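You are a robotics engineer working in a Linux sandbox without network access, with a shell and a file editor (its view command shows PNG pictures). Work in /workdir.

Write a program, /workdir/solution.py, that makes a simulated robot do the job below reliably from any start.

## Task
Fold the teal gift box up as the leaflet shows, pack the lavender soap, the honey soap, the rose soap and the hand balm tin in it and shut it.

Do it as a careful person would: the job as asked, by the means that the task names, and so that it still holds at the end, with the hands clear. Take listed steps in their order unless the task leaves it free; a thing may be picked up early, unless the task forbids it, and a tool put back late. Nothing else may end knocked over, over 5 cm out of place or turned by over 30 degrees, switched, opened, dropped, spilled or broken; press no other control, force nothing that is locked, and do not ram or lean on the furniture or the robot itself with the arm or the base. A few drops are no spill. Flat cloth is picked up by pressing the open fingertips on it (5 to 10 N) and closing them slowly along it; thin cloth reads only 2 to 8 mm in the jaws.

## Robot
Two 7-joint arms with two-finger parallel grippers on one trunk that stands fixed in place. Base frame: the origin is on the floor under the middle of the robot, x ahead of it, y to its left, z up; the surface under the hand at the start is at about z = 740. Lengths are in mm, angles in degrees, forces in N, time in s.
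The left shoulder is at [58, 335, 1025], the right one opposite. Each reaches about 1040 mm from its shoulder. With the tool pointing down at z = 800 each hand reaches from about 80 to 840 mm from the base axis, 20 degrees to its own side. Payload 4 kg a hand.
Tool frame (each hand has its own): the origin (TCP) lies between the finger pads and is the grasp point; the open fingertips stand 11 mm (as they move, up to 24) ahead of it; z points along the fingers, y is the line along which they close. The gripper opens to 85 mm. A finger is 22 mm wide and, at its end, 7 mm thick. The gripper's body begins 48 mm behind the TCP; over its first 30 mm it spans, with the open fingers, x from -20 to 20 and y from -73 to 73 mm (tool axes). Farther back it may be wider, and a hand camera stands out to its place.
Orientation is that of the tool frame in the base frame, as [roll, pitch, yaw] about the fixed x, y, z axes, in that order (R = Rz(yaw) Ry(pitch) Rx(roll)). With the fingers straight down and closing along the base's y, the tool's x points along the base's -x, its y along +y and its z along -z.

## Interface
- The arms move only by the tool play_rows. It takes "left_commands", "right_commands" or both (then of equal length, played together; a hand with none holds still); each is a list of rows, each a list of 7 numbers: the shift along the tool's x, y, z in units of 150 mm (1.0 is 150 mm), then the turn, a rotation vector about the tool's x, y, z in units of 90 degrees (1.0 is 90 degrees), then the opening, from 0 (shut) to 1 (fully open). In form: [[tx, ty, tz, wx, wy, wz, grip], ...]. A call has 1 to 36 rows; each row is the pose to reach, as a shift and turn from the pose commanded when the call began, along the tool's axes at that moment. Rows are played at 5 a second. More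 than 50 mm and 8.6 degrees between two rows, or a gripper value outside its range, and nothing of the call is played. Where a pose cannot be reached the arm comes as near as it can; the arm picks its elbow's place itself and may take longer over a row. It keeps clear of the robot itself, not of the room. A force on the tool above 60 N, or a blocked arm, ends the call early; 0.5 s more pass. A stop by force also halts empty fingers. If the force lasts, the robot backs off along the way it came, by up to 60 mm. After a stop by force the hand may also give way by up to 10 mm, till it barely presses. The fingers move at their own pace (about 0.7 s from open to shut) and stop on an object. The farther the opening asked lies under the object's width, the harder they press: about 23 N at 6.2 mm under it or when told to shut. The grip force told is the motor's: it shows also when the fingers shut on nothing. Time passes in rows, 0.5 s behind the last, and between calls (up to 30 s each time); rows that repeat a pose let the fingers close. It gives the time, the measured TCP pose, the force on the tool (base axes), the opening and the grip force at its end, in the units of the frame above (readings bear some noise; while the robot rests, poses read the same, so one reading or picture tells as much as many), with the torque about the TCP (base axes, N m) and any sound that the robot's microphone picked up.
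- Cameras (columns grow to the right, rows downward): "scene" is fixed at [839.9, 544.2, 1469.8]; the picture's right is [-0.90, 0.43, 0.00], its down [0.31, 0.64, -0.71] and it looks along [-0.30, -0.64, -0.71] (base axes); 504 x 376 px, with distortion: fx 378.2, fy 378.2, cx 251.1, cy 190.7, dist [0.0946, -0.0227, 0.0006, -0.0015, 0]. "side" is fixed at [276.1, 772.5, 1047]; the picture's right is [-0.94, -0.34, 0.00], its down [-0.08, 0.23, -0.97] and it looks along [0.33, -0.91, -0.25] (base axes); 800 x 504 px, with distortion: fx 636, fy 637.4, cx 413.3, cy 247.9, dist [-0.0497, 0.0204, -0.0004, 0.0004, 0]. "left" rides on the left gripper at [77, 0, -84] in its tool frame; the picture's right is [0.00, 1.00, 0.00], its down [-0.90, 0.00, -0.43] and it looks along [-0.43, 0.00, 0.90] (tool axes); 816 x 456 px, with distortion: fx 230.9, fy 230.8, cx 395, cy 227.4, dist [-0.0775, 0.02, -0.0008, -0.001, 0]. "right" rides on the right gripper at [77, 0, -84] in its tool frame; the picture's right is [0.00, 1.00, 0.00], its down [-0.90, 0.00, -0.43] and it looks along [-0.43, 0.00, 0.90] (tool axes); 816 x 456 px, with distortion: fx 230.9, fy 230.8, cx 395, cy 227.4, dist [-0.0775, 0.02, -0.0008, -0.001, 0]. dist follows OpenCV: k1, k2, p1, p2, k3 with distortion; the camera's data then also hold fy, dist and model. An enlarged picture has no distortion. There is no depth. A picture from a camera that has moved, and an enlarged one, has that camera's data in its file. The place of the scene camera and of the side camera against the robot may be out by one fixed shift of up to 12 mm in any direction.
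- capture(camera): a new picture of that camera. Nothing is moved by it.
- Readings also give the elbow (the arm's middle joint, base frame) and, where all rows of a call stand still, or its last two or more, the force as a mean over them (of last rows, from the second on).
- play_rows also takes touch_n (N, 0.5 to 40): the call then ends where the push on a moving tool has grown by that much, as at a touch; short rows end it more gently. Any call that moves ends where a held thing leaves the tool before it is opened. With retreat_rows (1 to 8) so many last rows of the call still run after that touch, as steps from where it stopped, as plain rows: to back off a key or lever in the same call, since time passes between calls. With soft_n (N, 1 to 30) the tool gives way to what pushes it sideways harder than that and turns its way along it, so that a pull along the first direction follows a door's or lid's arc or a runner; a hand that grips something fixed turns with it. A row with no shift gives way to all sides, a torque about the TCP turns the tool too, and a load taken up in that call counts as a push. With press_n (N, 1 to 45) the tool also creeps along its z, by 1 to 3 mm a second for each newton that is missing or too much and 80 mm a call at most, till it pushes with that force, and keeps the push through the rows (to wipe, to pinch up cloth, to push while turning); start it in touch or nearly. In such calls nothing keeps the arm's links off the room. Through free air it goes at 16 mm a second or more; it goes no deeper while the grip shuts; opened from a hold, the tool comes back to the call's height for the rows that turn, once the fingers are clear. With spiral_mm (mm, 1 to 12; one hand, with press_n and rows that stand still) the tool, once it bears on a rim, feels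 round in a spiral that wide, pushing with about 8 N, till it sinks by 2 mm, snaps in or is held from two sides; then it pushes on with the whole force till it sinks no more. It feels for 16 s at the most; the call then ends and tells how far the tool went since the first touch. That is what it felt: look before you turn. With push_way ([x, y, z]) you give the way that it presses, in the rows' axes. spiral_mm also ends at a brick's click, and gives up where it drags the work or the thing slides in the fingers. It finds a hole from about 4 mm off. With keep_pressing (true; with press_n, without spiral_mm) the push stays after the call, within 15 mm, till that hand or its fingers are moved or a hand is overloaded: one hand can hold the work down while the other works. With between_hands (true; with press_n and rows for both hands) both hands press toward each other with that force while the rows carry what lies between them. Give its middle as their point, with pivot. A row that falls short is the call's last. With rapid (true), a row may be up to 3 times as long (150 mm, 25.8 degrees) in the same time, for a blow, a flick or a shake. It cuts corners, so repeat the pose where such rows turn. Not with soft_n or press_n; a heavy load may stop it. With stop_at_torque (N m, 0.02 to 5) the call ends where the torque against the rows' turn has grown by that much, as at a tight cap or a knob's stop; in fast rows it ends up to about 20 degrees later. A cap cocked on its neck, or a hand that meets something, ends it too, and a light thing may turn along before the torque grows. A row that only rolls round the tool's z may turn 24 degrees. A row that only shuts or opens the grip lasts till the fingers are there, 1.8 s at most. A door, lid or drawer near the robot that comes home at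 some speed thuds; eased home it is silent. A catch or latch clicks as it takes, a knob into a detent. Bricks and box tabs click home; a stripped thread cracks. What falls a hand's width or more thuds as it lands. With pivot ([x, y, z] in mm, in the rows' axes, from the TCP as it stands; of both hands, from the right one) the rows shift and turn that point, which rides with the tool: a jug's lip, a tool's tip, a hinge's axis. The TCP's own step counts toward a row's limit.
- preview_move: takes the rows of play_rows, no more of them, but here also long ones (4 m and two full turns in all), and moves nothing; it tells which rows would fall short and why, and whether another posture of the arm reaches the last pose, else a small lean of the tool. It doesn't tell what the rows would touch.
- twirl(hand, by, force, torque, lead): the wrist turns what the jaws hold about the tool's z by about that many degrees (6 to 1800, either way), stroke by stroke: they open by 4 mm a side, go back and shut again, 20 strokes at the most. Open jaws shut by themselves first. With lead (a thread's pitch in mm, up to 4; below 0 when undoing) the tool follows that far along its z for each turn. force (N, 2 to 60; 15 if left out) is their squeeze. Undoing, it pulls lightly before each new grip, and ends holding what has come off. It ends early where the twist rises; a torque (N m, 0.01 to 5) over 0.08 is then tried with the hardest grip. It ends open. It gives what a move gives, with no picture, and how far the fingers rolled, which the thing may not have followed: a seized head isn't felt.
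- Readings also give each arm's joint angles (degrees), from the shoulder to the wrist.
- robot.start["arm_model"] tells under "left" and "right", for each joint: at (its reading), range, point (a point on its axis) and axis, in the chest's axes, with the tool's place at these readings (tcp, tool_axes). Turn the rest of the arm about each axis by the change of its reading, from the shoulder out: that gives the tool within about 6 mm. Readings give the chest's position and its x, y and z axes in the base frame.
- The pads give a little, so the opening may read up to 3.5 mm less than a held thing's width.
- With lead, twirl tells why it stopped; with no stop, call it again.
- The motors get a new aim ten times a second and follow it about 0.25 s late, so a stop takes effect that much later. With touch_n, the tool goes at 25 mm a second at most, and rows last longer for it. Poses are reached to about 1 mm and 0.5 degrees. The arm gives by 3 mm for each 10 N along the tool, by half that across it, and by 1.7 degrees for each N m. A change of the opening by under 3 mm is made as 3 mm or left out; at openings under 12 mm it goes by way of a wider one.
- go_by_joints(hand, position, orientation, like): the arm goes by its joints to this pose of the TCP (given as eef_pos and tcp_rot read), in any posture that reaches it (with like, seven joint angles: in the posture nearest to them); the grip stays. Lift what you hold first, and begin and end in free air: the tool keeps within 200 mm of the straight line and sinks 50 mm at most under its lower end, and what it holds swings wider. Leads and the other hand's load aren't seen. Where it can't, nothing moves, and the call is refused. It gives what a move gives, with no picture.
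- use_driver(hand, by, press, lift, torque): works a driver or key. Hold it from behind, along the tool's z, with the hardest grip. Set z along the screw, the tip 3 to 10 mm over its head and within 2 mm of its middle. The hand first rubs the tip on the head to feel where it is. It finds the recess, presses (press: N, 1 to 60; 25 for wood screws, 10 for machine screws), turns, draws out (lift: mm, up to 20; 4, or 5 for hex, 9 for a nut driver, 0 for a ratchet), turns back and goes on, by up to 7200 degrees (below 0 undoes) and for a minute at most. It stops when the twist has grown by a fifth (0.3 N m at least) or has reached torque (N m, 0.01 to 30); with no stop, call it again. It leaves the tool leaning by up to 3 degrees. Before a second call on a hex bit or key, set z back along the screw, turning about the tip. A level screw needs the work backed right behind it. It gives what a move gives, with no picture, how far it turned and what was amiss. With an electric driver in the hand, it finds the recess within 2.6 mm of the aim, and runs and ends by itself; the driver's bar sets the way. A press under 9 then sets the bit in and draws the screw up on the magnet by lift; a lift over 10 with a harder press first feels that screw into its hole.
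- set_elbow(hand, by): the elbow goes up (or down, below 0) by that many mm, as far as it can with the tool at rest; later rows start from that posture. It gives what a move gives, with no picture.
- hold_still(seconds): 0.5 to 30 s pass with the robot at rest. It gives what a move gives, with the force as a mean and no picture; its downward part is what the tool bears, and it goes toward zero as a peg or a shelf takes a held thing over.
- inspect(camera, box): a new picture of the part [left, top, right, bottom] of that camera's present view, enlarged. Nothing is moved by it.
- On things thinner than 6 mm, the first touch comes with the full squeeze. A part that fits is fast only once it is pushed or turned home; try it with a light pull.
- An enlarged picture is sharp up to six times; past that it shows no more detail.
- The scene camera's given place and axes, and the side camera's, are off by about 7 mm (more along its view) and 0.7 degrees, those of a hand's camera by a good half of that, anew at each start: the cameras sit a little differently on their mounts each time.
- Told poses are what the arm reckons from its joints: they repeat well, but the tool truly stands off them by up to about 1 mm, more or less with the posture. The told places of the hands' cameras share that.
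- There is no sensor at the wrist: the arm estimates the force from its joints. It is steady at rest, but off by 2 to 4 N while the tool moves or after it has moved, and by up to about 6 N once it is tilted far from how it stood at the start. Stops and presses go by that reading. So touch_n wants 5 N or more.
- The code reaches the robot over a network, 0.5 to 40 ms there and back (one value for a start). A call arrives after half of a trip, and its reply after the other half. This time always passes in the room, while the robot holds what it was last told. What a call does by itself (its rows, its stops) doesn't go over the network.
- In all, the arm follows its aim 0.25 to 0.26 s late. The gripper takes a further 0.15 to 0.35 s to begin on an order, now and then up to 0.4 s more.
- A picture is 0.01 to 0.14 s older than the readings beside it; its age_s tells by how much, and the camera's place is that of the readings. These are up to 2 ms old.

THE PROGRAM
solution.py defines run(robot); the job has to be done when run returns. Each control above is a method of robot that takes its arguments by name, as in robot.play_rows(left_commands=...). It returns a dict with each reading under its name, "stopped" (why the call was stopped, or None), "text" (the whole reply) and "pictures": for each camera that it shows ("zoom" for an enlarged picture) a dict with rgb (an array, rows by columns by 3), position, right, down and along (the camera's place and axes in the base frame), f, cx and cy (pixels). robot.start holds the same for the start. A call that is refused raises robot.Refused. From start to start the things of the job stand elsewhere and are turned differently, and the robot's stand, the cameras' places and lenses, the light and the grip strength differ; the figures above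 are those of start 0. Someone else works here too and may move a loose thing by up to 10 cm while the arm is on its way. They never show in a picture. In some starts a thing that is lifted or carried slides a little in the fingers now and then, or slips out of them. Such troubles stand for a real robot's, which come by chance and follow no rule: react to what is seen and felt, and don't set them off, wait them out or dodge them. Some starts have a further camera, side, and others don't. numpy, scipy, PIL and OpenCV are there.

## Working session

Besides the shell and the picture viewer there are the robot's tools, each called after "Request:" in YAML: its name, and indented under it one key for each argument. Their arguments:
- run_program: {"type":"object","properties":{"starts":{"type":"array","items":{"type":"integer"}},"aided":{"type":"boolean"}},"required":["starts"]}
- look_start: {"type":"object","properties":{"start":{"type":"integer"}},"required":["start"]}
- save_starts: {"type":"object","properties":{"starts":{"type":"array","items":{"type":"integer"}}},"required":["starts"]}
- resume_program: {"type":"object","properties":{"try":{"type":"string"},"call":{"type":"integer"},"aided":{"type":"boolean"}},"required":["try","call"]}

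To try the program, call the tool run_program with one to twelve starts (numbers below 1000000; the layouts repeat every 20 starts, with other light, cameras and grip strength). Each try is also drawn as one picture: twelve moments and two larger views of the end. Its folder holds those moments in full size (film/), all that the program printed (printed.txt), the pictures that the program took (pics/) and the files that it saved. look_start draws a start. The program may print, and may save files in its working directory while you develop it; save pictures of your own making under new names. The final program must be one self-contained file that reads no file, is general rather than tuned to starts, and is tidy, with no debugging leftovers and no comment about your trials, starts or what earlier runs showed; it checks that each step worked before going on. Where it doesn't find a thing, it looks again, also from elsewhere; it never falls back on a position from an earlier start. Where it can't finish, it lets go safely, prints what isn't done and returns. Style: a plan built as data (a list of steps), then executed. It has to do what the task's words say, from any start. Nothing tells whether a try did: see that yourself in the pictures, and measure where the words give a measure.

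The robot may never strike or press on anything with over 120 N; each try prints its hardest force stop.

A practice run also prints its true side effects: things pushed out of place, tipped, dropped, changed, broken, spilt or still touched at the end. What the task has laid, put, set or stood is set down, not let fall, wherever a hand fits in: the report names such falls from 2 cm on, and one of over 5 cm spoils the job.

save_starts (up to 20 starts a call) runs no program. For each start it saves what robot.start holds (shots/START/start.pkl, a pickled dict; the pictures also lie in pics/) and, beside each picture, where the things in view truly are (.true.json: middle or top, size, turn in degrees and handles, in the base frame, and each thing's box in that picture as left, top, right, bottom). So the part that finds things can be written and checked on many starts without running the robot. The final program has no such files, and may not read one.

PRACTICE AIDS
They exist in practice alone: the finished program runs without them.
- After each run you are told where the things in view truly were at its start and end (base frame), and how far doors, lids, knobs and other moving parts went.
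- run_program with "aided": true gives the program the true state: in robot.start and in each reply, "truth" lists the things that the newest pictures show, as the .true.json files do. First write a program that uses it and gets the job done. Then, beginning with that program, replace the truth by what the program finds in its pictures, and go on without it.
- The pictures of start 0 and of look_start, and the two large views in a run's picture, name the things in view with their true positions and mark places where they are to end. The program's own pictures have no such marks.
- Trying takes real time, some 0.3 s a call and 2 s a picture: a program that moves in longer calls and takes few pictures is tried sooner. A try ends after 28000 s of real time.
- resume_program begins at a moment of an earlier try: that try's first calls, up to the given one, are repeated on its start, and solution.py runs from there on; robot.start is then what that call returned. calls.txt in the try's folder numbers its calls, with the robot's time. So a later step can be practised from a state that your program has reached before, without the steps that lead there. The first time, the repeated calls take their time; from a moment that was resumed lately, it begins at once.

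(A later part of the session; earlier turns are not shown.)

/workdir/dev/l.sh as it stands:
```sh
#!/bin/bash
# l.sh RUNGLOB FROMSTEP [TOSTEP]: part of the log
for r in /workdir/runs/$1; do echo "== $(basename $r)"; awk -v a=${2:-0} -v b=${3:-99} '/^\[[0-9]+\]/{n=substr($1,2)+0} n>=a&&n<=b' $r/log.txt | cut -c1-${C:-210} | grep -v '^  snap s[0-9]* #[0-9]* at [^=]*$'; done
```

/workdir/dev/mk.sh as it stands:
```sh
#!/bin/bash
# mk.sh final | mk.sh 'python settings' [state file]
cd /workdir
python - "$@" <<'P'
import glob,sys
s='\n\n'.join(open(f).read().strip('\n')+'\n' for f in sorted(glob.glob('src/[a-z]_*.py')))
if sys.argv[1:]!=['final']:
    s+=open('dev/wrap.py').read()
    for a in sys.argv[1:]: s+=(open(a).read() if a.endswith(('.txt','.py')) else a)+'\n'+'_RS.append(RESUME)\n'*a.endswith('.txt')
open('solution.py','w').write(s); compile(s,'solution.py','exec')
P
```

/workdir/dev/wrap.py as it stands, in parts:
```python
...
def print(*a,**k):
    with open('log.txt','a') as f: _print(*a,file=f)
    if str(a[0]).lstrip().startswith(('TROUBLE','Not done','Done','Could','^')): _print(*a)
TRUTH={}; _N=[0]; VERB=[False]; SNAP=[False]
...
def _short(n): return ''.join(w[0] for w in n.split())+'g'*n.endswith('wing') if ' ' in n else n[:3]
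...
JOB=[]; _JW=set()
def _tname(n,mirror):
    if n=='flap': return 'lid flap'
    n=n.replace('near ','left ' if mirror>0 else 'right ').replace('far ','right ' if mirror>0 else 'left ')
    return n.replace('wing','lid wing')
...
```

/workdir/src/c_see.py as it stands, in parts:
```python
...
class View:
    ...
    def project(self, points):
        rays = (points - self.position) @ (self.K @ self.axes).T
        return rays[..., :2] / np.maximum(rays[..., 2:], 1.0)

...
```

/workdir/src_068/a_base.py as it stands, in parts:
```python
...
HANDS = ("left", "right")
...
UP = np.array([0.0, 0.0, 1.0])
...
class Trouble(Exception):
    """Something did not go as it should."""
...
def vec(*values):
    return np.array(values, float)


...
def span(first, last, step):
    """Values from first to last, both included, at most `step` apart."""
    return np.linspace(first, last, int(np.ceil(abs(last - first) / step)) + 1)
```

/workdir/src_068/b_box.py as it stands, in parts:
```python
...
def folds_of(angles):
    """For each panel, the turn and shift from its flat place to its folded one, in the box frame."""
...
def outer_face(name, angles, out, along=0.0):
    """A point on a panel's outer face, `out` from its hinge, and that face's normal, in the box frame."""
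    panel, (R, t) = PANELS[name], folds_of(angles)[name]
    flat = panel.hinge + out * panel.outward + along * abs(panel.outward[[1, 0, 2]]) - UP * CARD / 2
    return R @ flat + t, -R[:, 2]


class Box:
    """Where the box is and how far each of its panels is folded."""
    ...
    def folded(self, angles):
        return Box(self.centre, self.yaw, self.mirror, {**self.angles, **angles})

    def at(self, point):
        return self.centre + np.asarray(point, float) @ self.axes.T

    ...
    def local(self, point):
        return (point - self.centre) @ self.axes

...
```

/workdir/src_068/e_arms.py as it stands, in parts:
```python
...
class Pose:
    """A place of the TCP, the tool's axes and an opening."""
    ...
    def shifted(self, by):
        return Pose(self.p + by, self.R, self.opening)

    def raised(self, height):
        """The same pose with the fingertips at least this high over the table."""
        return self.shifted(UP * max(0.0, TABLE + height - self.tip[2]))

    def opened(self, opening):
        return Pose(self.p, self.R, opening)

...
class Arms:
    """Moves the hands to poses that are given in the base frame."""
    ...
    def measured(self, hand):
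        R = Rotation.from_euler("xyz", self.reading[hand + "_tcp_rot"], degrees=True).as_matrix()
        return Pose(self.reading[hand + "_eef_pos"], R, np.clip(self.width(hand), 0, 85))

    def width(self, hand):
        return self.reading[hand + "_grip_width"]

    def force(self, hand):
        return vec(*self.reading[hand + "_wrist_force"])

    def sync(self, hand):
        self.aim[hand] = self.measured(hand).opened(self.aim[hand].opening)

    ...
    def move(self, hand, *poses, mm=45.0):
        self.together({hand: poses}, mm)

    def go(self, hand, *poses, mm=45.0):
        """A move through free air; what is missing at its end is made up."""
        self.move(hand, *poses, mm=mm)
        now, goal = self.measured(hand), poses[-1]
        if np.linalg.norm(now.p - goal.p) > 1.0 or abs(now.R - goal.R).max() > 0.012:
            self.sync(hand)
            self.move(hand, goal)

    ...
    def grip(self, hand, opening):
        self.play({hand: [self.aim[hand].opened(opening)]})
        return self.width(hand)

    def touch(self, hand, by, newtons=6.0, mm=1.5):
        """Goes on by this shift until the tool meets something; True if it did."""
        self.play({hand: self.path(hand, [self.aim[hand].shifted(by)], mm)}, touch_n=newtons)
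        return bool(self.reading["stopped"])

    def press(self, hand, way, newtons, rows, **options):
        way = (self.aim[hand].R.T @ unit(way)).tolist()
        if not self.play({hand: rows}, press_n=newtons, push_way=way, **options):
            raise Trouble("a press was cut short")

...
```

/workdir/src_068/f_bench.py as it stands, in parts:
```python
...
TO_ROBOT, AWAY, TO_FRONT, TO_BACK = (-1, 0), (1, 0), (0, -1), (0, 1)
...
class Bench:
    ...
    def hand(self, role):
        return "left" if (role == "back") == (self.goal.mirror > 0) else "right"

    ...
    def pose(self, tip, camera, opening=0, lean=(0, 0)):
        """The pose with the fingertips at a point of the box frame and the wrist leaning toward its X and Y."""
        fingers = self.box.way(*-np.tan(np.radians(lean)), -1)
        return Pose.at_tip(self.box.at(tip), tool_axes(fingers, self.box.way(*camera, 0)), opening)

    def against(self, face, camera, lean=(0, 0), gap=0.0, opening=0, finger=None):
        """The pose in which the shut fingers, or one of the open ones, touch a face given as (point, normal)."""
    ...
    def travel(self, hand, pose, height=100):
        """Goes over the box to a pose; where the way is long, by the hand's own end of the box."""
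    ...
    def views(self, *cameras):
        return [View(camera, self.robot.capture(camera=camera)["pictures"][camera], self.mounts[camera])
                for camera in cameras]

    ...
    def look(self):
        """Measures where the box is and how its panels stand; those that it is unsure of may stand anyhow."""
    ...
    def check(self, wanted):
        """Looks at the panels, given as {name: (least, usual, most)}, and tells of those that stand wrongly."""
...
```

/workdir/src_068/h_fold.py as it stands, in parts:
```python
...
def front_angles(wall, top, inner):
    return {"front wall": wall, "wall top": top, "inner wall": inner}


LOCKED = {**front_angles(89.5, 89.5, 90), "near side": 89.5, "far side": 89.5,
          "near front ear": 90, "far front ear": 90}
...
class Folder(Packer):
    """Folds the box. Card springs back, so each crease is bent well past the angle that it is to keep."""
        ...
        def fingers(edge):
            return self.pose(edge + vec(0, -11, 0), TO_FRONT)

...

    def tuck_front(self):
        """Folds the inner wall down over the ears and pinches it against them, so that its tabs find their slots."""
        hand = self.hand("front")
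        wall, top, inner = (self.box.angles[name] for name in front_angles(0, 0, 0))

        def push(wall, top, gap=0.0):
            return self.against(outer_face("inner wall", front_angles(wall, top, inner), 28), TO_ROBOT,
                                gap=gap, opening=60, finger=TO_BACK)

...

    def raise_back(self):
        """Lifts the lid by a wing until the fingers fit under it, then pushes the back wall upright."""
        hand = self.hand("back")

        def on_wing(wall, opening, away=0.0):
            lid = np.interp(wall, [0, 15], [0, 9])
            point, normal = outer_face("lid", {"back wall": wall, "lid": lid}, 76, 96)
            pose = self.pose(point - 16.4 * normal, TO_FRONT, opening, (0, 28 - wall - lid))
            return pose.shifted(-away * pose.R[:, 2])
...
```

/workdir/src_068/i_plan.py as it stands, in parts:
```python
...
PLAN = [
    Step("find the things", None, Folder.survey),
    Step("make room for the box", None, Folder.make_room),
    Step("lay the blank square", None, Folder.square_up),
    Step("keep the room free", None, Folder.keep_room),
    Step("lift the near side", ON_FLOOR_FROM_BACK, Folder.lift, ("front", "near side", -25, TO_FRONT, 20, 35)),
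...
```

```bash
cd /workdir && C=220 dev/l.sh '069*' 11 13; ls runs/069_start459/state1*; cat runs/069_start459/state12*; cat dev/x4.py | head -30
```

```text
== 069_start459
[11] fold the front wall up #155 t=272 wall=400
  look(171/173) #163 at [520.0 29.0] 180.4 err [0.2 0.6] 0.4 fw=52/50 wt=31/32 iw=3/4 nfe=80/81 ffe=79/109
[12] fold the inner wall down #163 t=291 wall=432
   #164 t=299 L[0.9 -168.3 100.9] F[0 -2 0] w60 
   #165 t=300 L[0.5 -168.1 100.3] F[0 -2 0] w60 
   #166 t=306 L[1.0 -62.4 53.5] F[0 -2 5] w61 
   #167 t=312 L[2.2 -55.8 18.8] F[1 1 8] w24 
   #168 t=314 L[1.7 -56.7 14.0] F[0 1 4] w23 
   #169 t=317 L[1.2 -64.4 15.5] F[3 -1 -8] w9 
   #170 t=318 L[1.1 -64.4 15.5] F[2 -1 -8] w9 
   #171 t=319 L[1.1 -64.4 15.4] F[-5 3 10] w9 
   #172 t=321 L[0.8 -64.3 16.7] F[-1 -2 -2] w30 
   #173 t=323 L[0.5 -63.5 70.5] F[0 -3 -2] w30 
   #174 t=324 L[0.3 -149.9 110.9] F[0 -1 -2] w0 
  look(291/295) #176 at [519.0 29.0] 180.8 err [-0.3 0.2] -0.2 fw=89/90 wt=90/77 iw=90/102 ns=90/89 fs=87/89 nfe=90/90 ffe=90/90
[13] press its tabs home #177 t=324 wall=483
   #178 t=326 L[0.6 -60.8 65.9] F[0 -2 0] w0 
   #179 t=329 L[0.4 -60.6 51.7] F[0 0 0] w0 heard: click, click
   #180 t=332 L[0.7 -59.2 49.9] F[-7 2 26] w0 
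   #181 t=333 L[0.9 -60.6 65.2] F[0 -1 -3] w0 
  snap s13 #182 at [519.0 29.0] 180.8 err [-0.3 0.2] -0.2 wt=90/90 iw=90/89 fs=90/89
Done: the box is folded, packed and shut.
runs/069_start459/state10_144.txt
runs/069_start459/state11_155.txt
runs/069_start459/state12_163.txt
runs/069_start459/state13_177.txt
RESUME=(12,163,({'mounts':{'left':np.array([-1.4870419027597301, -1.186612583429803, -1.8355253334031518, 0.4691867105117929, -0.2730526613759955, 0.18221722834876042]),'right':np.array([0.17902157625664503, -1.8445233404615398, -12.84287462089335, 0.09263981686954886, 0.01433612876727997, 0.0584589446302777]),'scene':np.array([-0.21242713774244198, 0.029023677355323754, -5.414871688150881, -0.3975704558040704, 0.030359327736400786, -0.233015872340812])},'box':Box([520.1840348977023, 28.631611992780392, 740.0],180.35269684128747,-1,{'floor': 0.0, 'front wall': 51.976925162393705, 'wall top': 31.451548452577264, 'inner wall': 3.094707411311379, 'back wall': 0.0, 'lid': 0.0, 'flap': 0.0, 'near side': 81.97918873149546, 'far side': 81.73573414200344, 'near front ear': 80.02151922635018, 'far front ear': 79.28811130228121, 'near back ear': -15.488992354468742, 'far back ear': -11.369681133280395, 'near wing': 0.0, 'far wing': 0.0}),'goal':Box([510.0, 30.0, 740.0],180.0,-1,{'floor': 0.0, 'front wall': 0.0, 'wall top': 0.0, 'inner wall': 0.0, 'back wall': 0.0, 'lid': 0.0, 'flap': 0.0, 'near side': 0.0, 'far side': 0.0, 'near front ear': 0.0, 'far front ear': 0.0, 'near back ear': 0.0, 'far back ear': 0.0, 'near wing': 0.0, 'far wing': 0.0}),'leaflet':float('869.0'),'items':{'lavender soap':Sighting(vec(*[724.0, 344.0, 740.0]),120.0,0.755671138982915),'honey soap':Sighting(vec(*[640.0, 312.0, 740.0]),0.0,0.7586285775216179),'rose soap':Sighting(vec(*[540.0, -406.0, 740.0]),0.0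,0.7524968330947459),'hand balm tin':Sighting(vec(*[650.0, -410.0, 740.0]),0.0,0.9307598706634315)},'dropped':{},'unsure':(),'firm':(),'trail':[Pose([608.0, -330.5, 802.15],np.array([[-1.1102230246251565e-16, 1.0, 0.0], [1.0, 1.1102230246251565e-16, 0.0], [0.0, 0.0, -1.0]]),31.0)],'held':Hold(role='back', tip=(0, 35, 2.8), camera=(0, -1), opening=50, lean=(0, 30), newtons=35)},{'left':Pose([518.9225548096539, 189.40352798521238, 874.2],np.array([[-0.005348722348684998, 0.9999856954823088, 0.0], [0.9999856954823088, 0.005348722348684998, 0.0], [0.0, 0.0, -1.0]]),0.0),'right':Pose([516.4, -16.4, 765.2],np.array([[-0.027202515313811723, 0.999506682107068, 0.015697629882328756], [0.8655980725259282, 0.015697629882328104, 0.5004933178929322], [0.5, 0.027202515313812042, -0.8655980725259282]]),50.0)}))
# lets the item go at chosen places of its way, once each
DROPS=globals().get('DROPS',{})
_carry0=Packer.carry
def _dcarry(J,hand,*poses):
    name=J.arms.carrying[1]
    if name in DROPS and len(poses)==2 and poses[0].tip[2]>TABLE+60:
        t=DROPS.pop(name); _carry0(J,hand,poses[0]); rows=J.arms.path(hand,[poses[1]],30); n=len(rows)
        mid=Pose(poses[0].p+t*(poses[1].p-poses[0].p),rows[min(n-1,int(t*n))].R,poses[1].opening)
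        _carry0(J,hand,mid); J.arms.grip(hand,ITEMS[name].length+14); J.arms.grip(hand,20); snap(J,'drop'); print('   dropped at',np.round(J.box.local(mid.tip)))
        raise Trouble('let go')
    _carry0(J,hand,*poses)
Packer.carry=_dcarry
```

```bash
cd /workdir && cat > dev/x5.py <<'P'
# resumes a try of the tidy program from a state file of another try
_dinit0=Folder.__init__
def _dinit5(J,robot):
    _dinit0(J,robot)
    for h in HANDS:
        J.arms.aim[h]=J.arms.measured(h).opened(J.arms.aim[h].opening)
    J.look(); tabs(J,'start')
Folder.__init__=_dinit5
def tabs(J,tag):
    cam=J.hand('back'); v=J.views(cam)[0]; u,w=v.project(J.box.at((0,-58,3)))
    r=J.robot.inspect(camera=cam,box=[int(u-170),int(w-70),int(u+170),int(w+70)])
    cv2.imwrite('z%03d_%s.png'%(J.robot.n,tag),r['pictures']['zoom']['rgb'][...,::-1])
    t=TRUTH.get('teal gift box',{})
    print('   true',tag,t.get('centre'),t.get('yaw'),t.get('tilt'),{_short(n):TRUTH.get(_tname(n,J.box.mirror),{}).get('now') for n in ('front wall','wall top','inner wall','near side','far side','near front ear','far front ear')})
_press0=Arms.press
def _press5(A,*a,**k):
    tabs(JOB[0],'pre'); _press0(A,*a,**k); tabs(JOB[0],'post')
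Arms.press=_press5
P
dev/mk.sh 'VERBOSE_STEPS=(12,13);LAST_STEP=13;TRIES=1;SNAP_STEPS=(13,)' runs/069_start459/state13_177.txt dev/x5.py
```

```text
(no output)
```

Request:
resume_program:
  try: "068_start459"
  call: 166
  aided: true

```text
start 459: the program ran to its end; ended at 348 s after 37 calls; force stops 0; side effects: none; picture: runs/070_start459/film.png
truly, at the start (base frame, mm): teal gift box middle [503.0, 41.0, 741.0], turned -100.0 degrees; lavender soap middle [729.0, 345.0, 750.0], turned -58.0 degrees; teal gift box inside top [504.0, 40.0, 743.0], turned -100.0 degrees; honey soap middle [641.0, 313.0, 750.0], turned 173.0 degrees; rose soap middle [557.0, -161.0, 750.0], turned -67.0 degrees; hand balm tin middle [607.0, -329.0, 749.0], turned -123.0 degrees; teal gift box left front ear middle [434.0, 180.0, 741.0], turned to -0.0 degrees (shut 90.0, open 0.0); teal gift box left side middle [525.0, 164.0, 741.0], turned to 0.0 degrees (shut 90.0, open 0.0); teal gift box left back ear middle [614.0, 148.0, 741.0], turned to 0.0 degrees (shut 90.0, open 0.0); teal gift box right side middle [481.0, -83.0, 741.0], turned to 0.0 degrees (shut 90.0, open 0.0); teal gift box right front ear middle [390.0, -67.0, 741.0], turned to -0.0 degrees (shut 90.0, open 0.0); teal gift box front wall middle [413.0, 57.0, 741.0], turned to -0.0 degrees (shut 90.0, open 0.0); teal gift box wall top middle [386.0, 61.0, 741.0], turned to -0.0 degrees (shut 90.0, open 0.0); teal gift box inner wall middle [360.0, 66.0, 741.0], turned to -0.0 degrees (shut 90.0, open 0.0); teal gift box right back ear middle [569.0, -99.0, 741.0], turned to 0.0 degrees (shut 90.0, open 0.0); teal gift box left lid wing middle [699.0, 122.0, 741.0], turned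 to 0.0 degrees (shut 90.0, open 0.0)
truly, at the end (base frame, mm): teal gift box middle [523.0, 28.0, 741.0], turned -179.0 degrees; lavender soap middle [729.0, 345.0, 750.0], turned -58.0 degrees; teal gift box inside top [523.0, 26.0, 743.0], turned -179.0 degrees; honey soap middle [641.0, 313.0, 750.0], turned 173.0 degrees; rose soap middle [539.0, -409.0, 750.0], turned 1.0 degrees; hand balm tin middle [650.0, -409.0, 749.0], turned -123.0 degrees; teal gift box wall top middle [522.0, 91.0, 791.0], turned to 70.0 degrees (shut 90.0, open 0.0); teal gift box inner wall middle [522.0, 87.0, 768.0], turned to 107.2 degrees (shut 90.0, open 0.0); teal gift box front wall middle [522.0, 95.0, 766.0], turned to 89.7 degrees (shut 90.0, open 0.0); teal gift box left front ear middle [595.0, 93.0, 766.0], turned to 89.6 degrees (shut 90.0, open 0.0); teal gift box right side middle [421.0, 26.0, 766.0], turned to 88.3 degrees (shut 90.0, open 0.0); teal gift box right back ear middle [416.0, -63.0, 765.0], turned to -14.1 degrees (shut 90.0, open 0.0); teal gift box back wall middle [525.0, -63.0, 742.0], turned to 0.1 degrees (shut 90.0, open 0.0); teal gift box left side middle [625.0, 30.0, 766.0], turned to 88.3 degrees (shut 90.0, open 0.0); teal gift box left back ear middle [632.0, -60.0, 765.0], turned to -10.6 degrees (shut 90.0, open 0.0); teal gift box lid middle [526.0, -148.0, 742.0], turned to -0.1 degrees (shut 90.0, open 0.0)
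truly, parts that move: teal gift box left front ear turns from 90 (shut) to 0 (open) degrees: -0 at the start, -26.4 to 137.6 on the way, 89.6 at the end; teal gift box left side turns from 90 (shut) to 0 (open) degrees: 0 at the start, 0 to 145.7 on the way, 88.3 at the end; teal gift box left back ear turns from 90 (shut) to 0 (open) degrees: 0 at the start, -26.3 to 0 on the way, -10.6 at the end; teal gift box right side turns from 90 (shut) to 0 (open) degrees: 0 at the start, 0 to 148.2 on the way, 88.3 at the end; teal gift box right front ear turns from 90 (shut) to 0 (open) degrees: -0 at the start, -33.6 to 139.4 on the way, 89.6 at the end; teal gift box front wall turns from 90 (shut) to 0 (open) degrees: -0 at the start, -0 to 92.7 on the way, 89.7 at the end; teal gift box wall top turns from 90 (shut) to 0 (open) degrees: -0 at the start, -0 to 97.9 on the way, 70 at the end; teal gift box inner wall turns from 90 (shut) to 0 (open) degrees: -0 at the start, -0 to 110.8 on the way, 107.2 at the end
Could not press its tabs home: the tabs did not click.
   ^ step 13 call #206
Not done: press its tabs home.
```

```bash
cd /workdir && C=220 dev/l.sh '070*' 0 13; ls runs/070_start459/z*; python - <<'P'
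import cv2,numpy as np,glob
fs=sorted(glob.glob('runs/070_start459/z*.png'))[:4]
ims=[]
for f in fs:
    im=cv2.imread(f); print(im.shape); im=cv2.resize(im,(816,336)); im=np.clip(im.astype(float)*1.8,0,255).astype(np.uint8)
    cv2.putText(im,f.split('/')[-1],(4,16),0,0.5,(0,255,255),1); ims.append(im)
cv2.imwrite('v.png',np.vstack([np.hstack(ims[:2]),np.hstack(ims[2:4])]))
P
```

```text
== 070_start459
  look(308/318) #179 at [523.0 28.0] 181.2 err [-0.4 -0.3] 0.2 fw=89/90 wt=91/70 iw=90/109 ns=90/88 fs=87/88 nfe=90/90 ffe=90/90 nbe=-14/-14 fbe=-12/-11
   true start [523.0, 28.0, 741.0] -179.0 0 {'fw': 89.8, 'wt': 69.6, 'iw': 108.6, 'ns': 88.3, 'fs': 88.3, 'nfe': 89.6, 'ffe': 89.6}
[13] press its tabs home #181 t=316 wall=423
   #182 t=318 L[-0.3 -60.7 66.1] F[0 -1 0] w0 
   #183 t=321 L[-0.6 -60.9 52.7] F[0 -1 -1] w0 
   true pre [523.0, 28.0, 741.0] -179.0 0 {'fw': 89.7, 'wt': 69.7, 'iw': 108.3, 'ns': 88.3, 'fs': 88.3, 'nfe': 89.6, 'ffe': 89.6}
   #186 t=323 L[0.0 -60.0 51.9] F[-6 4 26] w0 
   true post [523.0, 28.0, 741.0] -179.0 0 {'fw': 89.8, 'wt': 69.8, 'iw': 108.1, 'ns': 88.3, 'fs': 88.3, 'nfe': 89.6, 'ffe': 89.6}
   #189 t=325 L[0.1 -60.9 67.3] F[0 -2 -1] w0 
   #190 t=326 L[0.4 -61.4 65.8] F[0 -2 -1] w0 
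   #191 t=329 L[-0.7 -61.0 52.9] F[0 -1 -2] w0 
   true pre [523.0, 28.0, 741.0] -179.0 0 {'fw': 89.7, 'wt': 69.8, 'iw': 108.0, 'ns': 88.3, 'fs': 88.3, 'nfe': 89.6, 'ffe': 89.6}
   #194 t=331 L[-0.5 -60.2 52.0] F[-8 5 34] w0 
   true post [524.0, 28.0, 741.0] -179.0 0 {'fw': 89.8, 'wt': 70.0, 'iw': 107.7, 'ns': 88.3, 'fs': 88.3, 'nfe': 89.7, 'ffe': 89.7}
   #197 t=332 L[-0.5 -61.8 61.9] F[-1 -3 -1] w0 
   #198 t=334 L[0.6 -60.1 66.0] F[0 -3 0] w0 
   #199 t=334 L[0.3 -61.6 66.4] F[-1 -3 0] w0 
   #200 t=338 L[-0.5 -61.3 52.7] F[0 0 1] w0 
   true pre [524.0, 28.0, 741.0] -179.0 0 {'fw': 89.7, 'wt': 69.9, 'iw': 107.6, 'ns': 88.3, 'fs': 88.3, 'nfe': 89.6, 'ffe': 89.6}
   #203 t=340 L[-0.4 -60.1 51.9] F[-12 7 44] w0 
   true post [524.0, 28.0, 741.0] -179.0 0 {'fw': 90.5, 'wt': 69.1, 'iw': 108.3, 'ns': 88.3, 'fs': 88.3, 'nfe': 90.0, 'ffe': 90.0}
   #206 t=341 L[0.7 -61.6 57.9] F[-2 -1 -2] w0 
Could not press its tabs home: the tabs did not click.
   ^ step 13 call #206
  snap fail #208 at [523.0 28.0] 181.2 err [-1.4 -0.3] 0.2
   #209 t=342 L[0.1 -61.6 57.7] F[-1 -1 -1] w12 
   #210 t=344 L[-0.1 -61.7 110.5] F[0 -2 -2] w12 
   #211 t=345 R[-8.0 34.3 14.2] F[0 0 2] w60 
   #212 t=346 R[-8.1 34.4 100.4] F[0 -1 0] w60 
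   #214 t=348 L[0.4 -61.4 219.9] F[0 -1 -1] w12 R[-7.8 35.4 220.3] F[0 1 1] w60 
Not done: press its tabs home.
runs/070_start459/z181_start.png
runs/070_start459/z185_pre.png
runs/070_start459/z188_post.png
runs/070_start459/z193_pre.png
runs/070_start459/z196_post.png
runs/070_start459/z202_pre.png
runs/070_start459/z205_post.png
runs/070_start459/z208_fail.png
runs/070_start459/z213_s13.png
(453, 816, 3)
(453, 816, 3)
(453, 816, 3)
(453, 816, 3)
```

View /workdir/v.png

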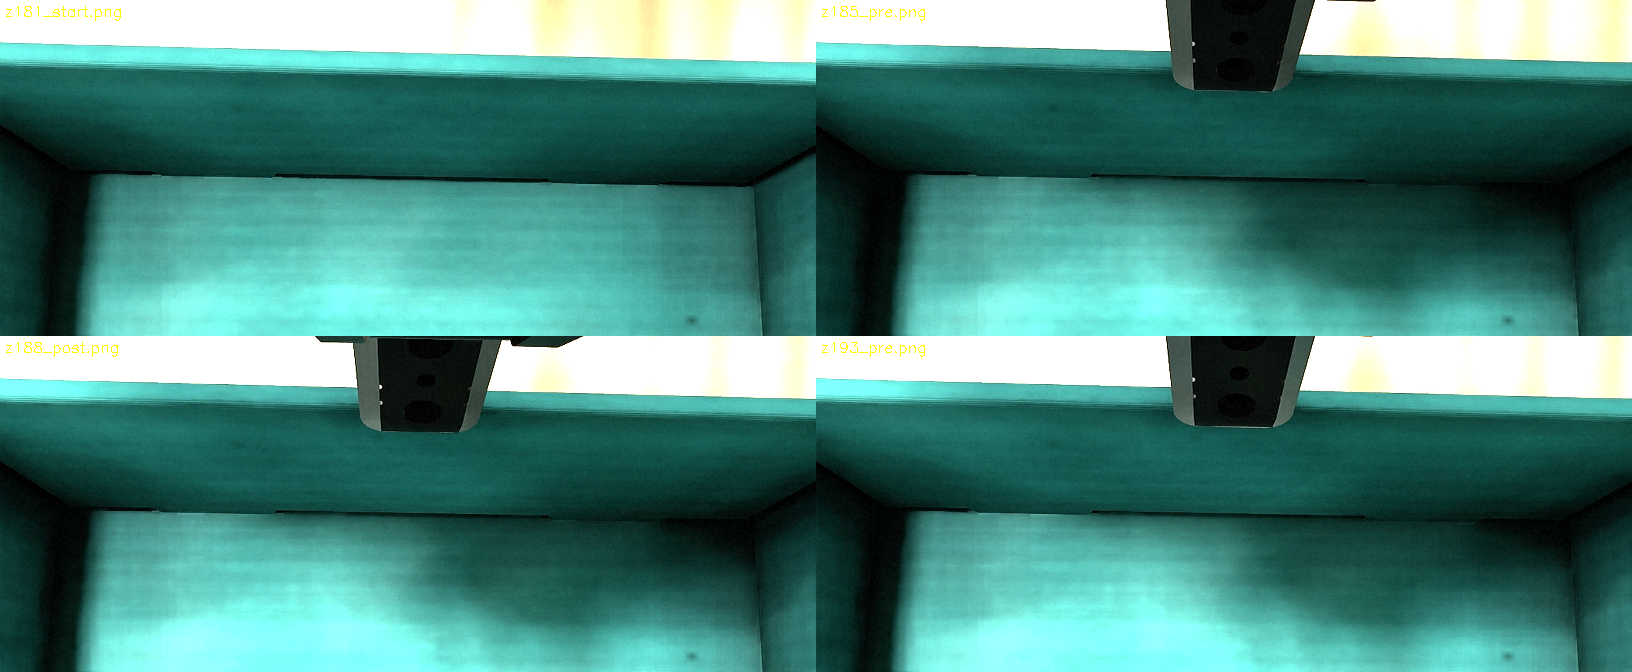

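```bash
cd /workdir && cat > dev/x6.py <<'P'
def _probe(J):
    h=J.hand('front'); A=J.arms; VERB[0]=True
    print('   start',np.round(J.box.local(A.measured(h).tip),1),A.force(h),A.width(h))
    A.aim[h]=J.pose((0,-64,19),TO_ROBOT,0)
    p=A.aim[h]; m=A.measured(h); A.aim[h]=Pose(m.p,m.R,0)
    for i in range(5):
        A.move(h,A.aim[h].shifted(-UP*4),mm=3); tabs(J,'drag%d'%i)
    A.grip(h,30); tabs(J,'open')
PLAN[13]=PLAN[13]._replace(action=_probe)
_dinit0=Folder.__init__
def _dinit6(J,robot):
    _dinit0(J,robot); J.box=Box((523,28,740),181.1,-1,J.box.angles)
    for h in HANDS: J.arms.aim[h]=J.arms.measured(h).opened(J.arms.aim[h].opening)
    tabs(J,'start')
Folder.__init__=_dinit6
P
sed -n '/^def tabs/,/^    print/p' dev/x5.py >> dev/x6.py
dev/mk.sh 'VERBOSE_STEPS=(12,13);LAST_STEP=13;TRIES=1' runs/069_start459/state13_177.txt dev/x6.py
```

```text
(no output)
```

Request:
resume_program:
  try: "068_start459"
  call: 161
  aided: true

```text
start 459: the program ran to its end; ended at 315 s after 20 calls; force stops 0; side effects: gift box is still touched; picture: runs/071_start459/film.png
truly, at the start (base frame, mm): teal gift box middle [503.0, 41.0, 741.0], turned -100.0 degrees; lavender soap middle [729.0, 345.0, 750.0], turned -58.0 degrees; teal gift box inside top [504.0, 40.0, 743.0], turned -100.0 degrees; honey soap middle [641.0, 313.0, 750.0], turned 173.0 degrees; rose soap middle [557.0, -161.0, 750.0], turned -67.0 degrees; hand balm tin middle [607.0, -329.0, 749.0], turned -123.0 degrees; teal gift box left front ear middle [434.0, 180.0, 741.0], turned to -0.0 degrees (shut 90.0, open 0.0); teal gift box left side middle [525.0, 164.0, 741.0], turned to 0.0 degrees (shut 90.0, open 0.0); teal gift box left back ear middle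 [614.0, 148.0, 741.0], turned to 0.0 degrees (shut 90.0, open 0.0); teal gift box right side middle [481.0, -83.0, 741.0], turned to 0.0 degrees (shut 90.0, open 0.0); teal gift box right front ear middle [390.0, -67.0, 741.0], turned to -0.0 degrees (shut 90.0, open 0.0); teal gift box front wall middle [413.0, 57.0, 741.0], turned to -0.0 degrees (shut 90.0, open 0.0); teal gift box wall top middle [386.0, 61.0, 741.0], turned to -0.0 degrees (shut 90.0, open 0.0); teal gift box inner wall middle [360.0, 66.0, 741.0], turned to -0.0 degrees (shut 90.0, open 0.0); teal gift box right back ear middle [569.0, -99.0, 741.0], turned to 0.0 degrees (shut 90.0, open 0.0); teal gift box left lid wing middle [699.0, 122.0, 741.0], turned to 0.0 degrees (shut 90.0, open 0.0)
truly, at the end (base frame, mm): teal gift box middle [524.0, 28.0, 741.0], turned -179.0 degrees; lavender soap middle [729.0, 345.0, 750.0], turned -58.0 degrees; teal gift box inside top [524.0, 26.0, 743.0], turned -179.0 degrees; honey soap middle [641.0, 313.0, 750.0], turned 173.0 degrees; rose soap middle [539.0, -409.0, 750.0], turned 1.0 degrees; hand balm tin middle [650.0, -409.0, 749.0], turned -123.0 degrees; teal gift box inner wall middle [522.0, 88.0, 768.0], turned to 105.8 degrees (shut 90.0, open 0.0); teal gift box front wall middle [522.0, 95.0, 766.0], turned to 89.7 degrees (shut 90.0, open 0.0); teal gift box wall top middle [522.0, 91.0, 791.0], turned to 73.0 degrees (shut 90.0, open 0.0); teal gift box back wall middle [525.0, -63.0, 742.0], turned to 0.6 degrees (shut 90.0, open 0.0); teal gift box right front ear middle [449.0, 90.0, 766.0], turned to 89.6 degrees (shut 90.0, open 0.0); teal gift box left front ear middle [595.0, 93.0, 766.0], turned to 89.6 degrees (shut 90.0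, open 0.0); teal gift box right side middle [421.0, 26.0, 766.0], turned to 88.5 degrees (shut 90.0, open 0.0); teal gift box left side middle [626.0, 30.0, 766.0], turned to 88.5 degrees (shut 90.0, open 0.0); teal gift box right back ear middle [416.0, -63.0, 765.0], turned to -14.1 degrees (shut 90.0, open 0.0); teal gift box left back ear middle [632.0, -60.0, 765.0], turned to -10.6 degrees (shut 90.0, open 0.0)
truly, parts that move: teal gift box left front ear turns from 90 (shut) to 0 (open) degrees: -0 at the start, -26.4 to 137.6 on the way, 89.6 at the end; teal gift box left side turns from 90 (shut) to 0 (open) degrees: 0 at the start, 0 to 145.7 on the way, 88.5 at the end; teal gift box left back ear turns from 90 (shut) to 0 (open) degrees: 0 at the start, -26.3 to 0 on the way, -10.6 at the end; teal gift box right side turns from 90 (shut) to 0 (open) degrees: 0 at the start, 0 to 148.2 on the way, 88.5 at the end; teal gift box right front ear turns from 90 (shut) to 0 (open) degrees: -0 at the start, -33.6 to 139.4 on the way, 89.6 at the end; teal gift box front wall turns from 90 (shut) to 0 (open) degrees: -0 at the start, -0 to 92.7 on the way, 89.7 at the end; teal gift box wall top turns from 90 (shut) to 0 (open) degrees: -0 at the start, -0 to 97.9 on the way, 73 at the end; teal gift box inner wall turns from 90 (shut) to 0 (open) degrees: -0 at the start, -0 to 110.8 on the way, 105.8 at the end
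Done: the box is folded, packed and shut.
```

```bash
cd /workdir && C=220 dev/l.sh '071*' 0 13
```

```text
== 071_start459
   true start [523.0, 28.0, 743.0] -179.0 1 {'fw': 90.0, 'wt': 69.3, 'iw': 110.8, 'ns': 88.3, 'fs': 88.3, 'nfe': 89.6, 'ffe': 89.6}
[13] press its tabs home #179 t=308 wall=400
   start [  0.  -63.3  15.4] [-0.1  0.8 -9.4] 9.2
   #180 t=309 L[0.2 -63.7 13.1] F[-2 2 -5] w9 
   true drag0 [523.0, 28.0, 742.0] -179.0 0 {'fw': 90.2, 'wt': 69.5, 'iw': 110.6, 'ns': 88.3, 'fs': 88.3, 'nfe': 89.8, 'ffe': 89.8}
   #183 t=310 L[0.3 -63.6 12.1] F[-4 3 -2] w9 
   true drag1 [523.0, 28.0, 741.0] -179.0 0 {'fw': 90.4, 'wt': 69.6, 'iw': 110.5, 'ns': 88.3, 'fs': 88.3, 'nfe': 89.8, 'ffe': 89.8}
   #186 t=311 L[0.4 -63.6 12.1] F[-4 5 8] w9 
   true drag2 [523.0, 28.0, 741.0] -179.0 0 {'fw': 90.4, 'wt': 69.7, 'iw': 110.4, 'ns': 88.3, 'fs': 88.3, 'nfe': 89.8, 'ffe': 89.8}
   #189 t=312 L[0.4 -63.5 12.0] F[-8 6 13] w9 
   true drag3 [523.0, 28.0, 741.0] -179.0 0 {'fw': 90.4, 'wt': 70.2, 'iw': 110.0, 'ns': 88.4, 'fs': 88.4, 'nfe': 89.9, 'ffe': 89.9}
   #192 t=313 L[0.5 -63.5 11.9] F[-8 8 23] w9 
   true drag4 [523.0, 28.0, 741.0] -179.0 0 {'fw': 90.4, 'wt': 70.7, 'iw': 109.4, 'ns': 88.4, 'fs': 88.4, 'nfe': 89.9, 'ffe': 89.9}
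   #195 t=315 L[0.3 -63.3 13.2] F[2 -1 -1] w30 
   true open [524.0, 28.0, 741.0] -179.0 0 {'fw': 89.7, 'wt': 73.0, 'iw': 105.8, 'ns': 88.5, 'fs': 88.5, 'nfe': 89.6, 'ffe': 89.6}
Done: the box is folded, packed and shut.
```

```bash
cd /workdir && for r in runs/06[0-6]_*; do [ -f $r/log.txt ] && echo "$(basename $r) $(awk '/^\[12\]/{f=1} /^\[13\]/{f=0} f' $r/log.txt | grep -oE 'wt=[0-9/]+ iw=[0-9/]+|heard.*|left the tool' | tr '\n' ' ')"; done; grep -l 'VERBOSE_STEPS=(1[12]' runs/0[2-5]*/solution.py | tail -8
```

```text
060_start10 wt=90/78 iw=90/101 
060_start6 left the tool wt=90/78 iw=90/101 
060_start8 wt=90/77 iw=90/102 
060_start9 wt=90/77 iw=90/102 
061_start8 
062_start0 left the tool wt=89/77 iw=90/102 
062_start11 wt=90/78 iw=90/102 
062_start12 wt=90/77 iw=90/102 
062_start13 wt=90/76 iw=90/103 
062_start14 wt=89/77 iw=90/102 
062_start15 left the tool wt=89/77 iw=90/102 
062_start16 wt=89/77 iw=90/102 
062_start17 wt=90/78 iw=90/101 
063_start14 
064_start14 
065_start14 
066_start1 left the tool wt=89/77 iw=90/102 
066_start11 wt=90/78 iw=90/101 
066_start16 left the tool wt=89/76 iw=90/103 
066_start18 wt=90/76 iw=90/102 
066_start19 wt=90/77 iw=90/102 
066_start2 left the tool wt=89/77 iw=90/102 
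066_start3 left the tool wt=89/77 iw=90/102 
066_start4 left the tool wt=90/78 iw=90/101 
runs/048_start3/solution.py
runs/049_start3/solution.py
runs/056_start4/solution.py
runs/057_start4/solution.py
```

```bash
cd /workdir && python - <<'P'
f='src/h_fold.py'; s=open(f).read()
i=s.index('    def tuck_front(self):'); j=s.index('    def raise_back(self):')
new='''    def astride(self, inside, height, opening, wall=90):
        """The pose with a finger on either side of the front wall; its place is given as if that stood upright."""
        R, t = folds_of({"front wall": wall - 90})["front wall"]
        return self.pose(R @ vec(0, inside - opening / 2, height) + t, TO_ROBOT, opening, (0, wall - 90))

    def tuck_front(self):
        """Folds the inner wall down over the ears; one that has been down before is taken between both fingers."""
        hand = self.hand("front")
        wall, top, inner = (self.box.angles[name] for name in front_angles(0, 0, 0))

        def push(wall, top, gap=0.0):
            return self.against(outer_face("inner wall", front_angles(wall, top, inner), 28), TO_ROBOT,
                                gap=gap, opening=60, finger=TO_BACK)

        def bend(angle):
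            (_, inside, height), _ = outer_face("inner wall", front_angles(90, 90, angle),
                                                np.interp(angle, [0, 45, 70], [26, 28, 38]))
            return self.astride(inside, height, inside + 68 + np.interp(angle, [0, 10, 30], [26, 22, 0]))

        again = inner > 30
        if again:
            way = [self.astride(-35, 42, 33, angle) for angle in span(wall - 10, 90, 5)]
        else:
            way = [push(wall - 8, top - 7, 10), *[push(angle, top) for angle in span(wall, 90, 5)],
                   *[push(90, angle) for angle in span(top, 90 - inner, 7.5)]]
        self.travel(hand, way[0].shifted(-40 * way[0].R[:, 2]), 110)
        self.unsure = tuple(front_angles(0, 0, 0))
        self.arms.move(hand, *way, mm=8)
        self.arms.move(hand, *[bend(angle) for angle in span(30 if again else 5, 70, 5) for _ in (0, 1)], mm=8)
        self.seat_tabs(hand, 22 if again else 12)
        self.check_front(82)

    def seat_tabs(self, hand, draw):
        """Pinches the inner wall against the ears and draws it down, so that its tabs find their slots."""
        for low in (12, 9, 15):
            self.arms.move(hand, *[self.astride(-42, low, 26)] * 2, self.astride(-46, low, 22), mm=3)
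            self.arms.move(hand, *[self.astride(-57 - 7 * t, low + 7 * t, 0) for t in np.linspace(0, 1, 12)])
            if self.arms.grip(hand, 0) < 12:
                self.arms.move(hand, self.arms.aim[hand].shifted(-UP * draw), mm=3)
                break
        self.arms.grip(hand, 30)
        self.arms.sync(hand)
        self.arms.move(hand, self.arms.aim[hand].raised(70), mm=15)

    def check_front(self, least):
        self.arms.go(self.hand("front"), self.pose((0, -150, 110), TO_ROBOT))
        self.box = self.box.folded(LOCKED)
        self.check({"front wall": (least, 90, 98)})

    def lock_front(self):
        """Presses on the wall top until the tabs click into the floor; where they miss, tucks the wall in anew."""
        hand = self.hand("front")
        for number, newtons in enumerate((26, 35, 44)):
            if number or self.box.angles["front wall"] < 82:
                self.tuck_front()
            self.travel(hand, self.pose((0, -61, 66), TO_ROBOT), 66)
            self.arms.touch(hand, -UP * 20)
            self.arms.press(hand, -UP, newtons, [self.arms.aim[hand]] * 8)
            self.arms.move(hand, self.arms.aim[hand].shifted(UP * 30), mm=10)
            self.arms.sync(hand)
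            if self.arms.clicks:
                self.box, self.firm = self.box.folded(LOCKED), tuple(LOCKED)
                return
            self.check_front(30)
        raise Trouble("the tabs did not click")

'''
open(f,'w').write(s[:i]+new+s[j:])
P
dev/mk.sh 'VERBOSE_STEPS=(12,13);LAST_STEP=13;TRIES=1;SNAP_STEPS=(13,)' runs/069_start459/state13_177.txt dev/x5.py; sed -n '236,270p' runs/068_start459/calls.txt | tr '\n' ';'
```

```text
236 423.5 s play_rows;237 424.7 s play_rows;238 426.2 s play_rows;239 427.5 s play_rows;240 429.2 s play_rows;241 430.9 s play_rows;242 432.4 s play_rows;243 434.8 s play_rows;244 434.8 s capture;245 434.9 s capture;246 436.6 s play_rows;247 439.2 s play_rows;248 441.4 s play_rows;249 441.5 s capture;250 441.6 s capture;251 443.4 s play_rows;252 444.1 s play_rows;253 446.9 s play_rows;254 449.1 s play_rows;255 450.2 s play_rows;256 452.1 s play_rows;257 455.0 s play_rows;258 457.2 s play_rows;259 458.3 s play_rows;260 459.4 s play_rows;261 460.2 s play_rows;262 462.9 s play_rows;263 465.1 s play_rows;264 466.2 s play_rows;265 467.4 s play_rows;266 468.9 s play_rows;267 470.8 s play_rows;268 471.8 s play_rows;269 473.7 s play_rows;
```

Request:
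resume_program:
  try: "068_start459"
  call: 166
  aided: true

```text
start 459: the program ran to its end; ended at 358 s after 38 calls; force stops 0; side effects: gift box is still touched; picture: runs/072_start459/film.png
truly, at the start (base frame, mm): teal gift box middle [503.0, 41.0, 741.0], turned -100.0 degrees; lavender soap middle [729.0, 345.0, 750.0], turned -58.0 degrees; teal gift box inside top [504.0, 40.0, 743.0], turned -100.0 degrees; honey soap middle [641.0, 313.0, 750.0], turned 173.0 degrees; rose soap middle [557.0, -161.0, 750.0], turned -67.0 degrees; hand balm tin middle [607.0, -329.0, 749.0], turned -123.0 degrees; teal gift box left front ear middle [434.0, 180.0, 741.0], turned to -0.0 degrees (shut 90.0, open 0.0); teal gift box left side middle [525.0, 164.0, 741.0], turned to 0.0 degrees (shut 90.0, open 0.0); teal gift box left back ear middle [614.0, 148.0, 741.0], turned to 0.0 degrees (shut 90.0, open 0.0); teal gift box right side middle [481.0, -83.0, 741.0], turned to 0.0 degrees (shut 90.0, open 0.0); teal gift box right front ear middle [390.0, -67.0, 741.0], turned to -0.0 degrees (shut 90.0, open 0.0); teal gift box front wall middle [413.0, 57.0, 741.0], turned to -0.0 degrees (shut 90.0, open 0.0); teal gift box wall top middle [386.0, 61.0, 741.0], turned to -0.0 degrees (shut 90.0, open 0.0); teal gift box inner wall middle [360.0, 66.0, 741.0], turned to -0.0 degrees (shut 90.0, open 0.0); teal gift box right back ear middle [569.0, -99.0, 741.0], turned to 0.0 degrees (shut 90.0, open 0.0); teal gift box left lid wing middle [699.0, 122.0, 741.0], turned to 0.0 degrees (shut 90.0, open 0.0)
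truly, at the end (base frame, mm): teal gift box middle [523.0, 29.0, 741.0], turned -179.0 degrees; lavender soap middle [729.0, 345.0, 750.0], turned -58.0 degrees; teal gift box inside top [523.0, 27.0, 743.0], turned -179.0 degrees; honey soap middle [641.0, 313.0, 750.0], turned 173.0 degrees; rose soap middle [539.0, -409.0, 750.0], turned 1.0 degrees; hand balm tin middle [650.0, -409.0, 749.0], turned -123.0 degrees; teal gift box wall top middle [522.0, 92.0, 789.0], turned to 91.8 degrees (shut 90.0, open 0.0); teal gift box back wall middle [525.0, -62.0, 742.0], turned to 0.6 degrees (shut 90.0, open 0.0); teal gift box inner wall middle [522.0, 88.0, 766.0], turned to 87.4 degrees (shut 90.0, open 0.0); teal gift box front wall middle [522.0, 95.0, 766.0], turned to 89.4 degrees (shut 90.0, open 0.0); teal gift box right front ear middle [450.0, 90.0, 766.0], turned to 89.6 degrees (shut 90.0, open 0.0); teal gift box right side middle [422.0, 26.0, 766.0], turned to 89.5 degrees (shut 90.0, open 0.0); teal gift box right back ear middle [417.0, -63.0, 765.0], turned to -14.1 degrees (shut 90.0, open 0.0); teal gift box left side middle [625.0, 31.0, 766.0], turned to 89.5 degrees (shut 90.0, open 0.0); teal gift box left back ear middle [632.0, -59.0, 765.0], turned to -10.5 degrees (shut 90.0, open 0.0); teal gift box lid middle [527.0, -148.0, 742.0], turned to -0.1 degrees (shut 90.0, open 0.0)
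truly, parts that move: teal gift box left front ear turns from 90 (shut) to 0 (open) degrees: -0 at the start, -0 to -0 on the way, -0 at the end; teal gift box left side turns from 90 (shut) to 0 (open) degrees: 0 at the start, 0 to 89.5 on the way, 89.5 at the end; teal gift box left back ear turns from 90 (shut) to 0 (open) degrees: 0 at the start, -10.6 to 0 on the way, -10.5 at the end; teal gift box right side turns from 90 (shut) to 0 (open) degrees: 0 at the start, 0 to 89.5 on the way, 89.5 at the end; teal gift box right front ear turns from 90 (shut) to 0 (open) degrees: -0 at the start, -0 to 90.5 on the way, 89.6 at the end; teal gift box front wall turns from 90 (shut) to 0 (open) degrees: -0 at the start, -0 to 90.6 on the way, 89.4 at the end; teal gift box wall top turns from 90 (shut) to 0 (open) degrees: -0 at the start, -0 to 91.8 on the way, 91.8 at the end; teal gift box inner wall turns from 90 (shut) to 0 (open) degrees: -0 at the start, -0 to 110.6 on the way, 87.4 at the end
Done: the box is folded, packed and shut.
```

```bash
cd /workdir && C=200 dev/l.sh '072*' 0 13
```

```text
== 072_start459
  look(298/309) #179 at [523.0 28.0] 181.2 err [-0.4 -0.4] 0.2 fw=88/90 wt=91/70 iw=90/109 ns=90/88 fs=87/88 nfe=90/90 ffe=90 nbe=-14/-14 fbe=-12/-11
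   true start [523.0, 28.0, 741.0] -179.0 0 {'fw': 89.8, 'wt': 69.6, 'iw': 108.6, 'ns': 88.3, 'fs': 88.3, 'nfe': 89.6, 'ffe': None}
[13] press its tabs home #181 t=316 wall=5
   #182 t=318 L[-0.8 -60.6 66.1] F[0 -1 -1] w0 
   #183 t=321 L[-0.2 -60.8 53.0] F[1 -2 0] w0 
   true pre [523.0, 28.0, 741.0] -179.0 0 {'fw': 89.7, 'wt': 69.7, 'iw': 108.3, 'ns': 88.3, 'fs': 88.3, 'nfe': 89.6, 'ffe': None}
   #186 t=323 L[-0.3 -60.4 52.0] F[-5 2 25] w0 
   true post [523.0, 28.0, 741.0] -179.0 0 {'fw': 89.8, 'wt': 69.9, 'iw': 108.1, 'ns': 88.3, 'fs': 88.3, 'nfe': 89.6, 'ffe': None}
   #189 t=324 L[-0.7 -61.1 66.8] F[1 -3 -1] w0 
   #190 t=326 L[0.1 -149.6 110.0] F[0 -2 -1] w0 
  look(278/288) #192 at [523.0 28.0] 181.2 err [0.1 -0.1] 0.2 fw=89/90
   #193 t=327 L[-0.1 -67.2 83.2] F[-1 -1 -2] w33 
   #194 t=330 L[0.9 -52.3 41.7] F[1 1 -2] w33 
   #195 t=334 L[0.8 -57.4 13.9] F[0 0 1] w23 
   #196 t=335 L[0.7 -57.3 11.6] F[-2 0 -1] w22 
   #197 t=339 L[0.8 -63.7 14.8] F[2 -2 -12] w9 
   #198 t=340 L[0.6 -63.9 15.1] F[2 -2 -12] w9 
   #199 t=342 L[0.6 -64.0 11.8] F[-9 6 24] w9 
   #200 t=344 L[0.7 -64.1 12.4] F[1 -2 -1] w30 
   #201 t=346 L[0.8 -64.1 55.8] F[-1 -2 -2] w30 
   #202 t=348 L[0.6 -150.0 94.6] F[0 -2 -1] w0 
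   #203 t=349 L[-0.2 -150.1 110.5] F[1 -2 1] w0 
  look(292/298) #205 at [523.0 28.0] 181.3 err [-0.5 0.2] 0.3 wt=90/75 iw=90/104 ns=90/88 fs=87/88
   #206 t=351 L[0.1 -61.6 65.3] F[1 -2 1] w0 
   #207 t=354 L[-0.7 -61.2 51.2] F[-2 -1 1] w0 heard: click, click
   true pre [523.0, 29.0, 741.0] -179.0 0 {'fw': 89.5, 'wt': 80.8, 'iw': 98.2, 'ns': 88.8, 'fs': 88.8, 'nfe': 89.6, 'ffe': None}
   #210 t=356 L[-0.4 -59.8 49.5] F[-11 1 35] w0 
   true post [523.0, 29.0, 741.0] -179.0 0 {'fw': 90.6, 'wt': 91.4, 'iw': 87.7, 'ns': 89.4, 'fs': 89.4, 'nfe': 90.5, 'ffe': None}
   #213 t=358 L[0.4 -61.8 60.8] F[0 -1 -1] w0 
  snap s13 #215 at [523.0 28.0] 181.3 err [-0.5 -0.8] 0.3 wt=90/92 iw=90/87 fs=90/90
Done: the box is folded, packed and shut.
```

```bash
cd /workdir && python - <<'P'
f='src/h_fold.py'; s=open(f).read()
a='''        self.arms.grip(hand, 30)
        self.arms.sync(hand)
'''
if a in s: open(f,'w').write(s.replace(a,'        self.arms.grip(hand, 30)\n'))
P
cat > dev/x7.py <<'P'
_dinit0=Folder.__init__
def _dinit7(J,robot):
    _dinit0(J,robot); J.held=None; J.box=Box((524,29,740),181.1,-1,J.box.angles)
    for h in HANDS: J.arms.aim[h]=J.arms.measured(h)
Folder.__init__=_dinit7
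P
dev/mk.sh 'VERBOSE_STEPS=(12,13);LAST_STEP=15;TRIES=2;SNAP_STEPS=(13,)' runs/069_start459/state13_177.txt dev/x7.py; grep -n -A3 'grip(hand, 30)' src/h_fold.py
```

```text
245:        self.arms.grip(hand, 30)
246-        self.arms.move(hand, self.arms.aim[hand].raised(70), mm=15)
247-
248-    def check_front(self, least):
```

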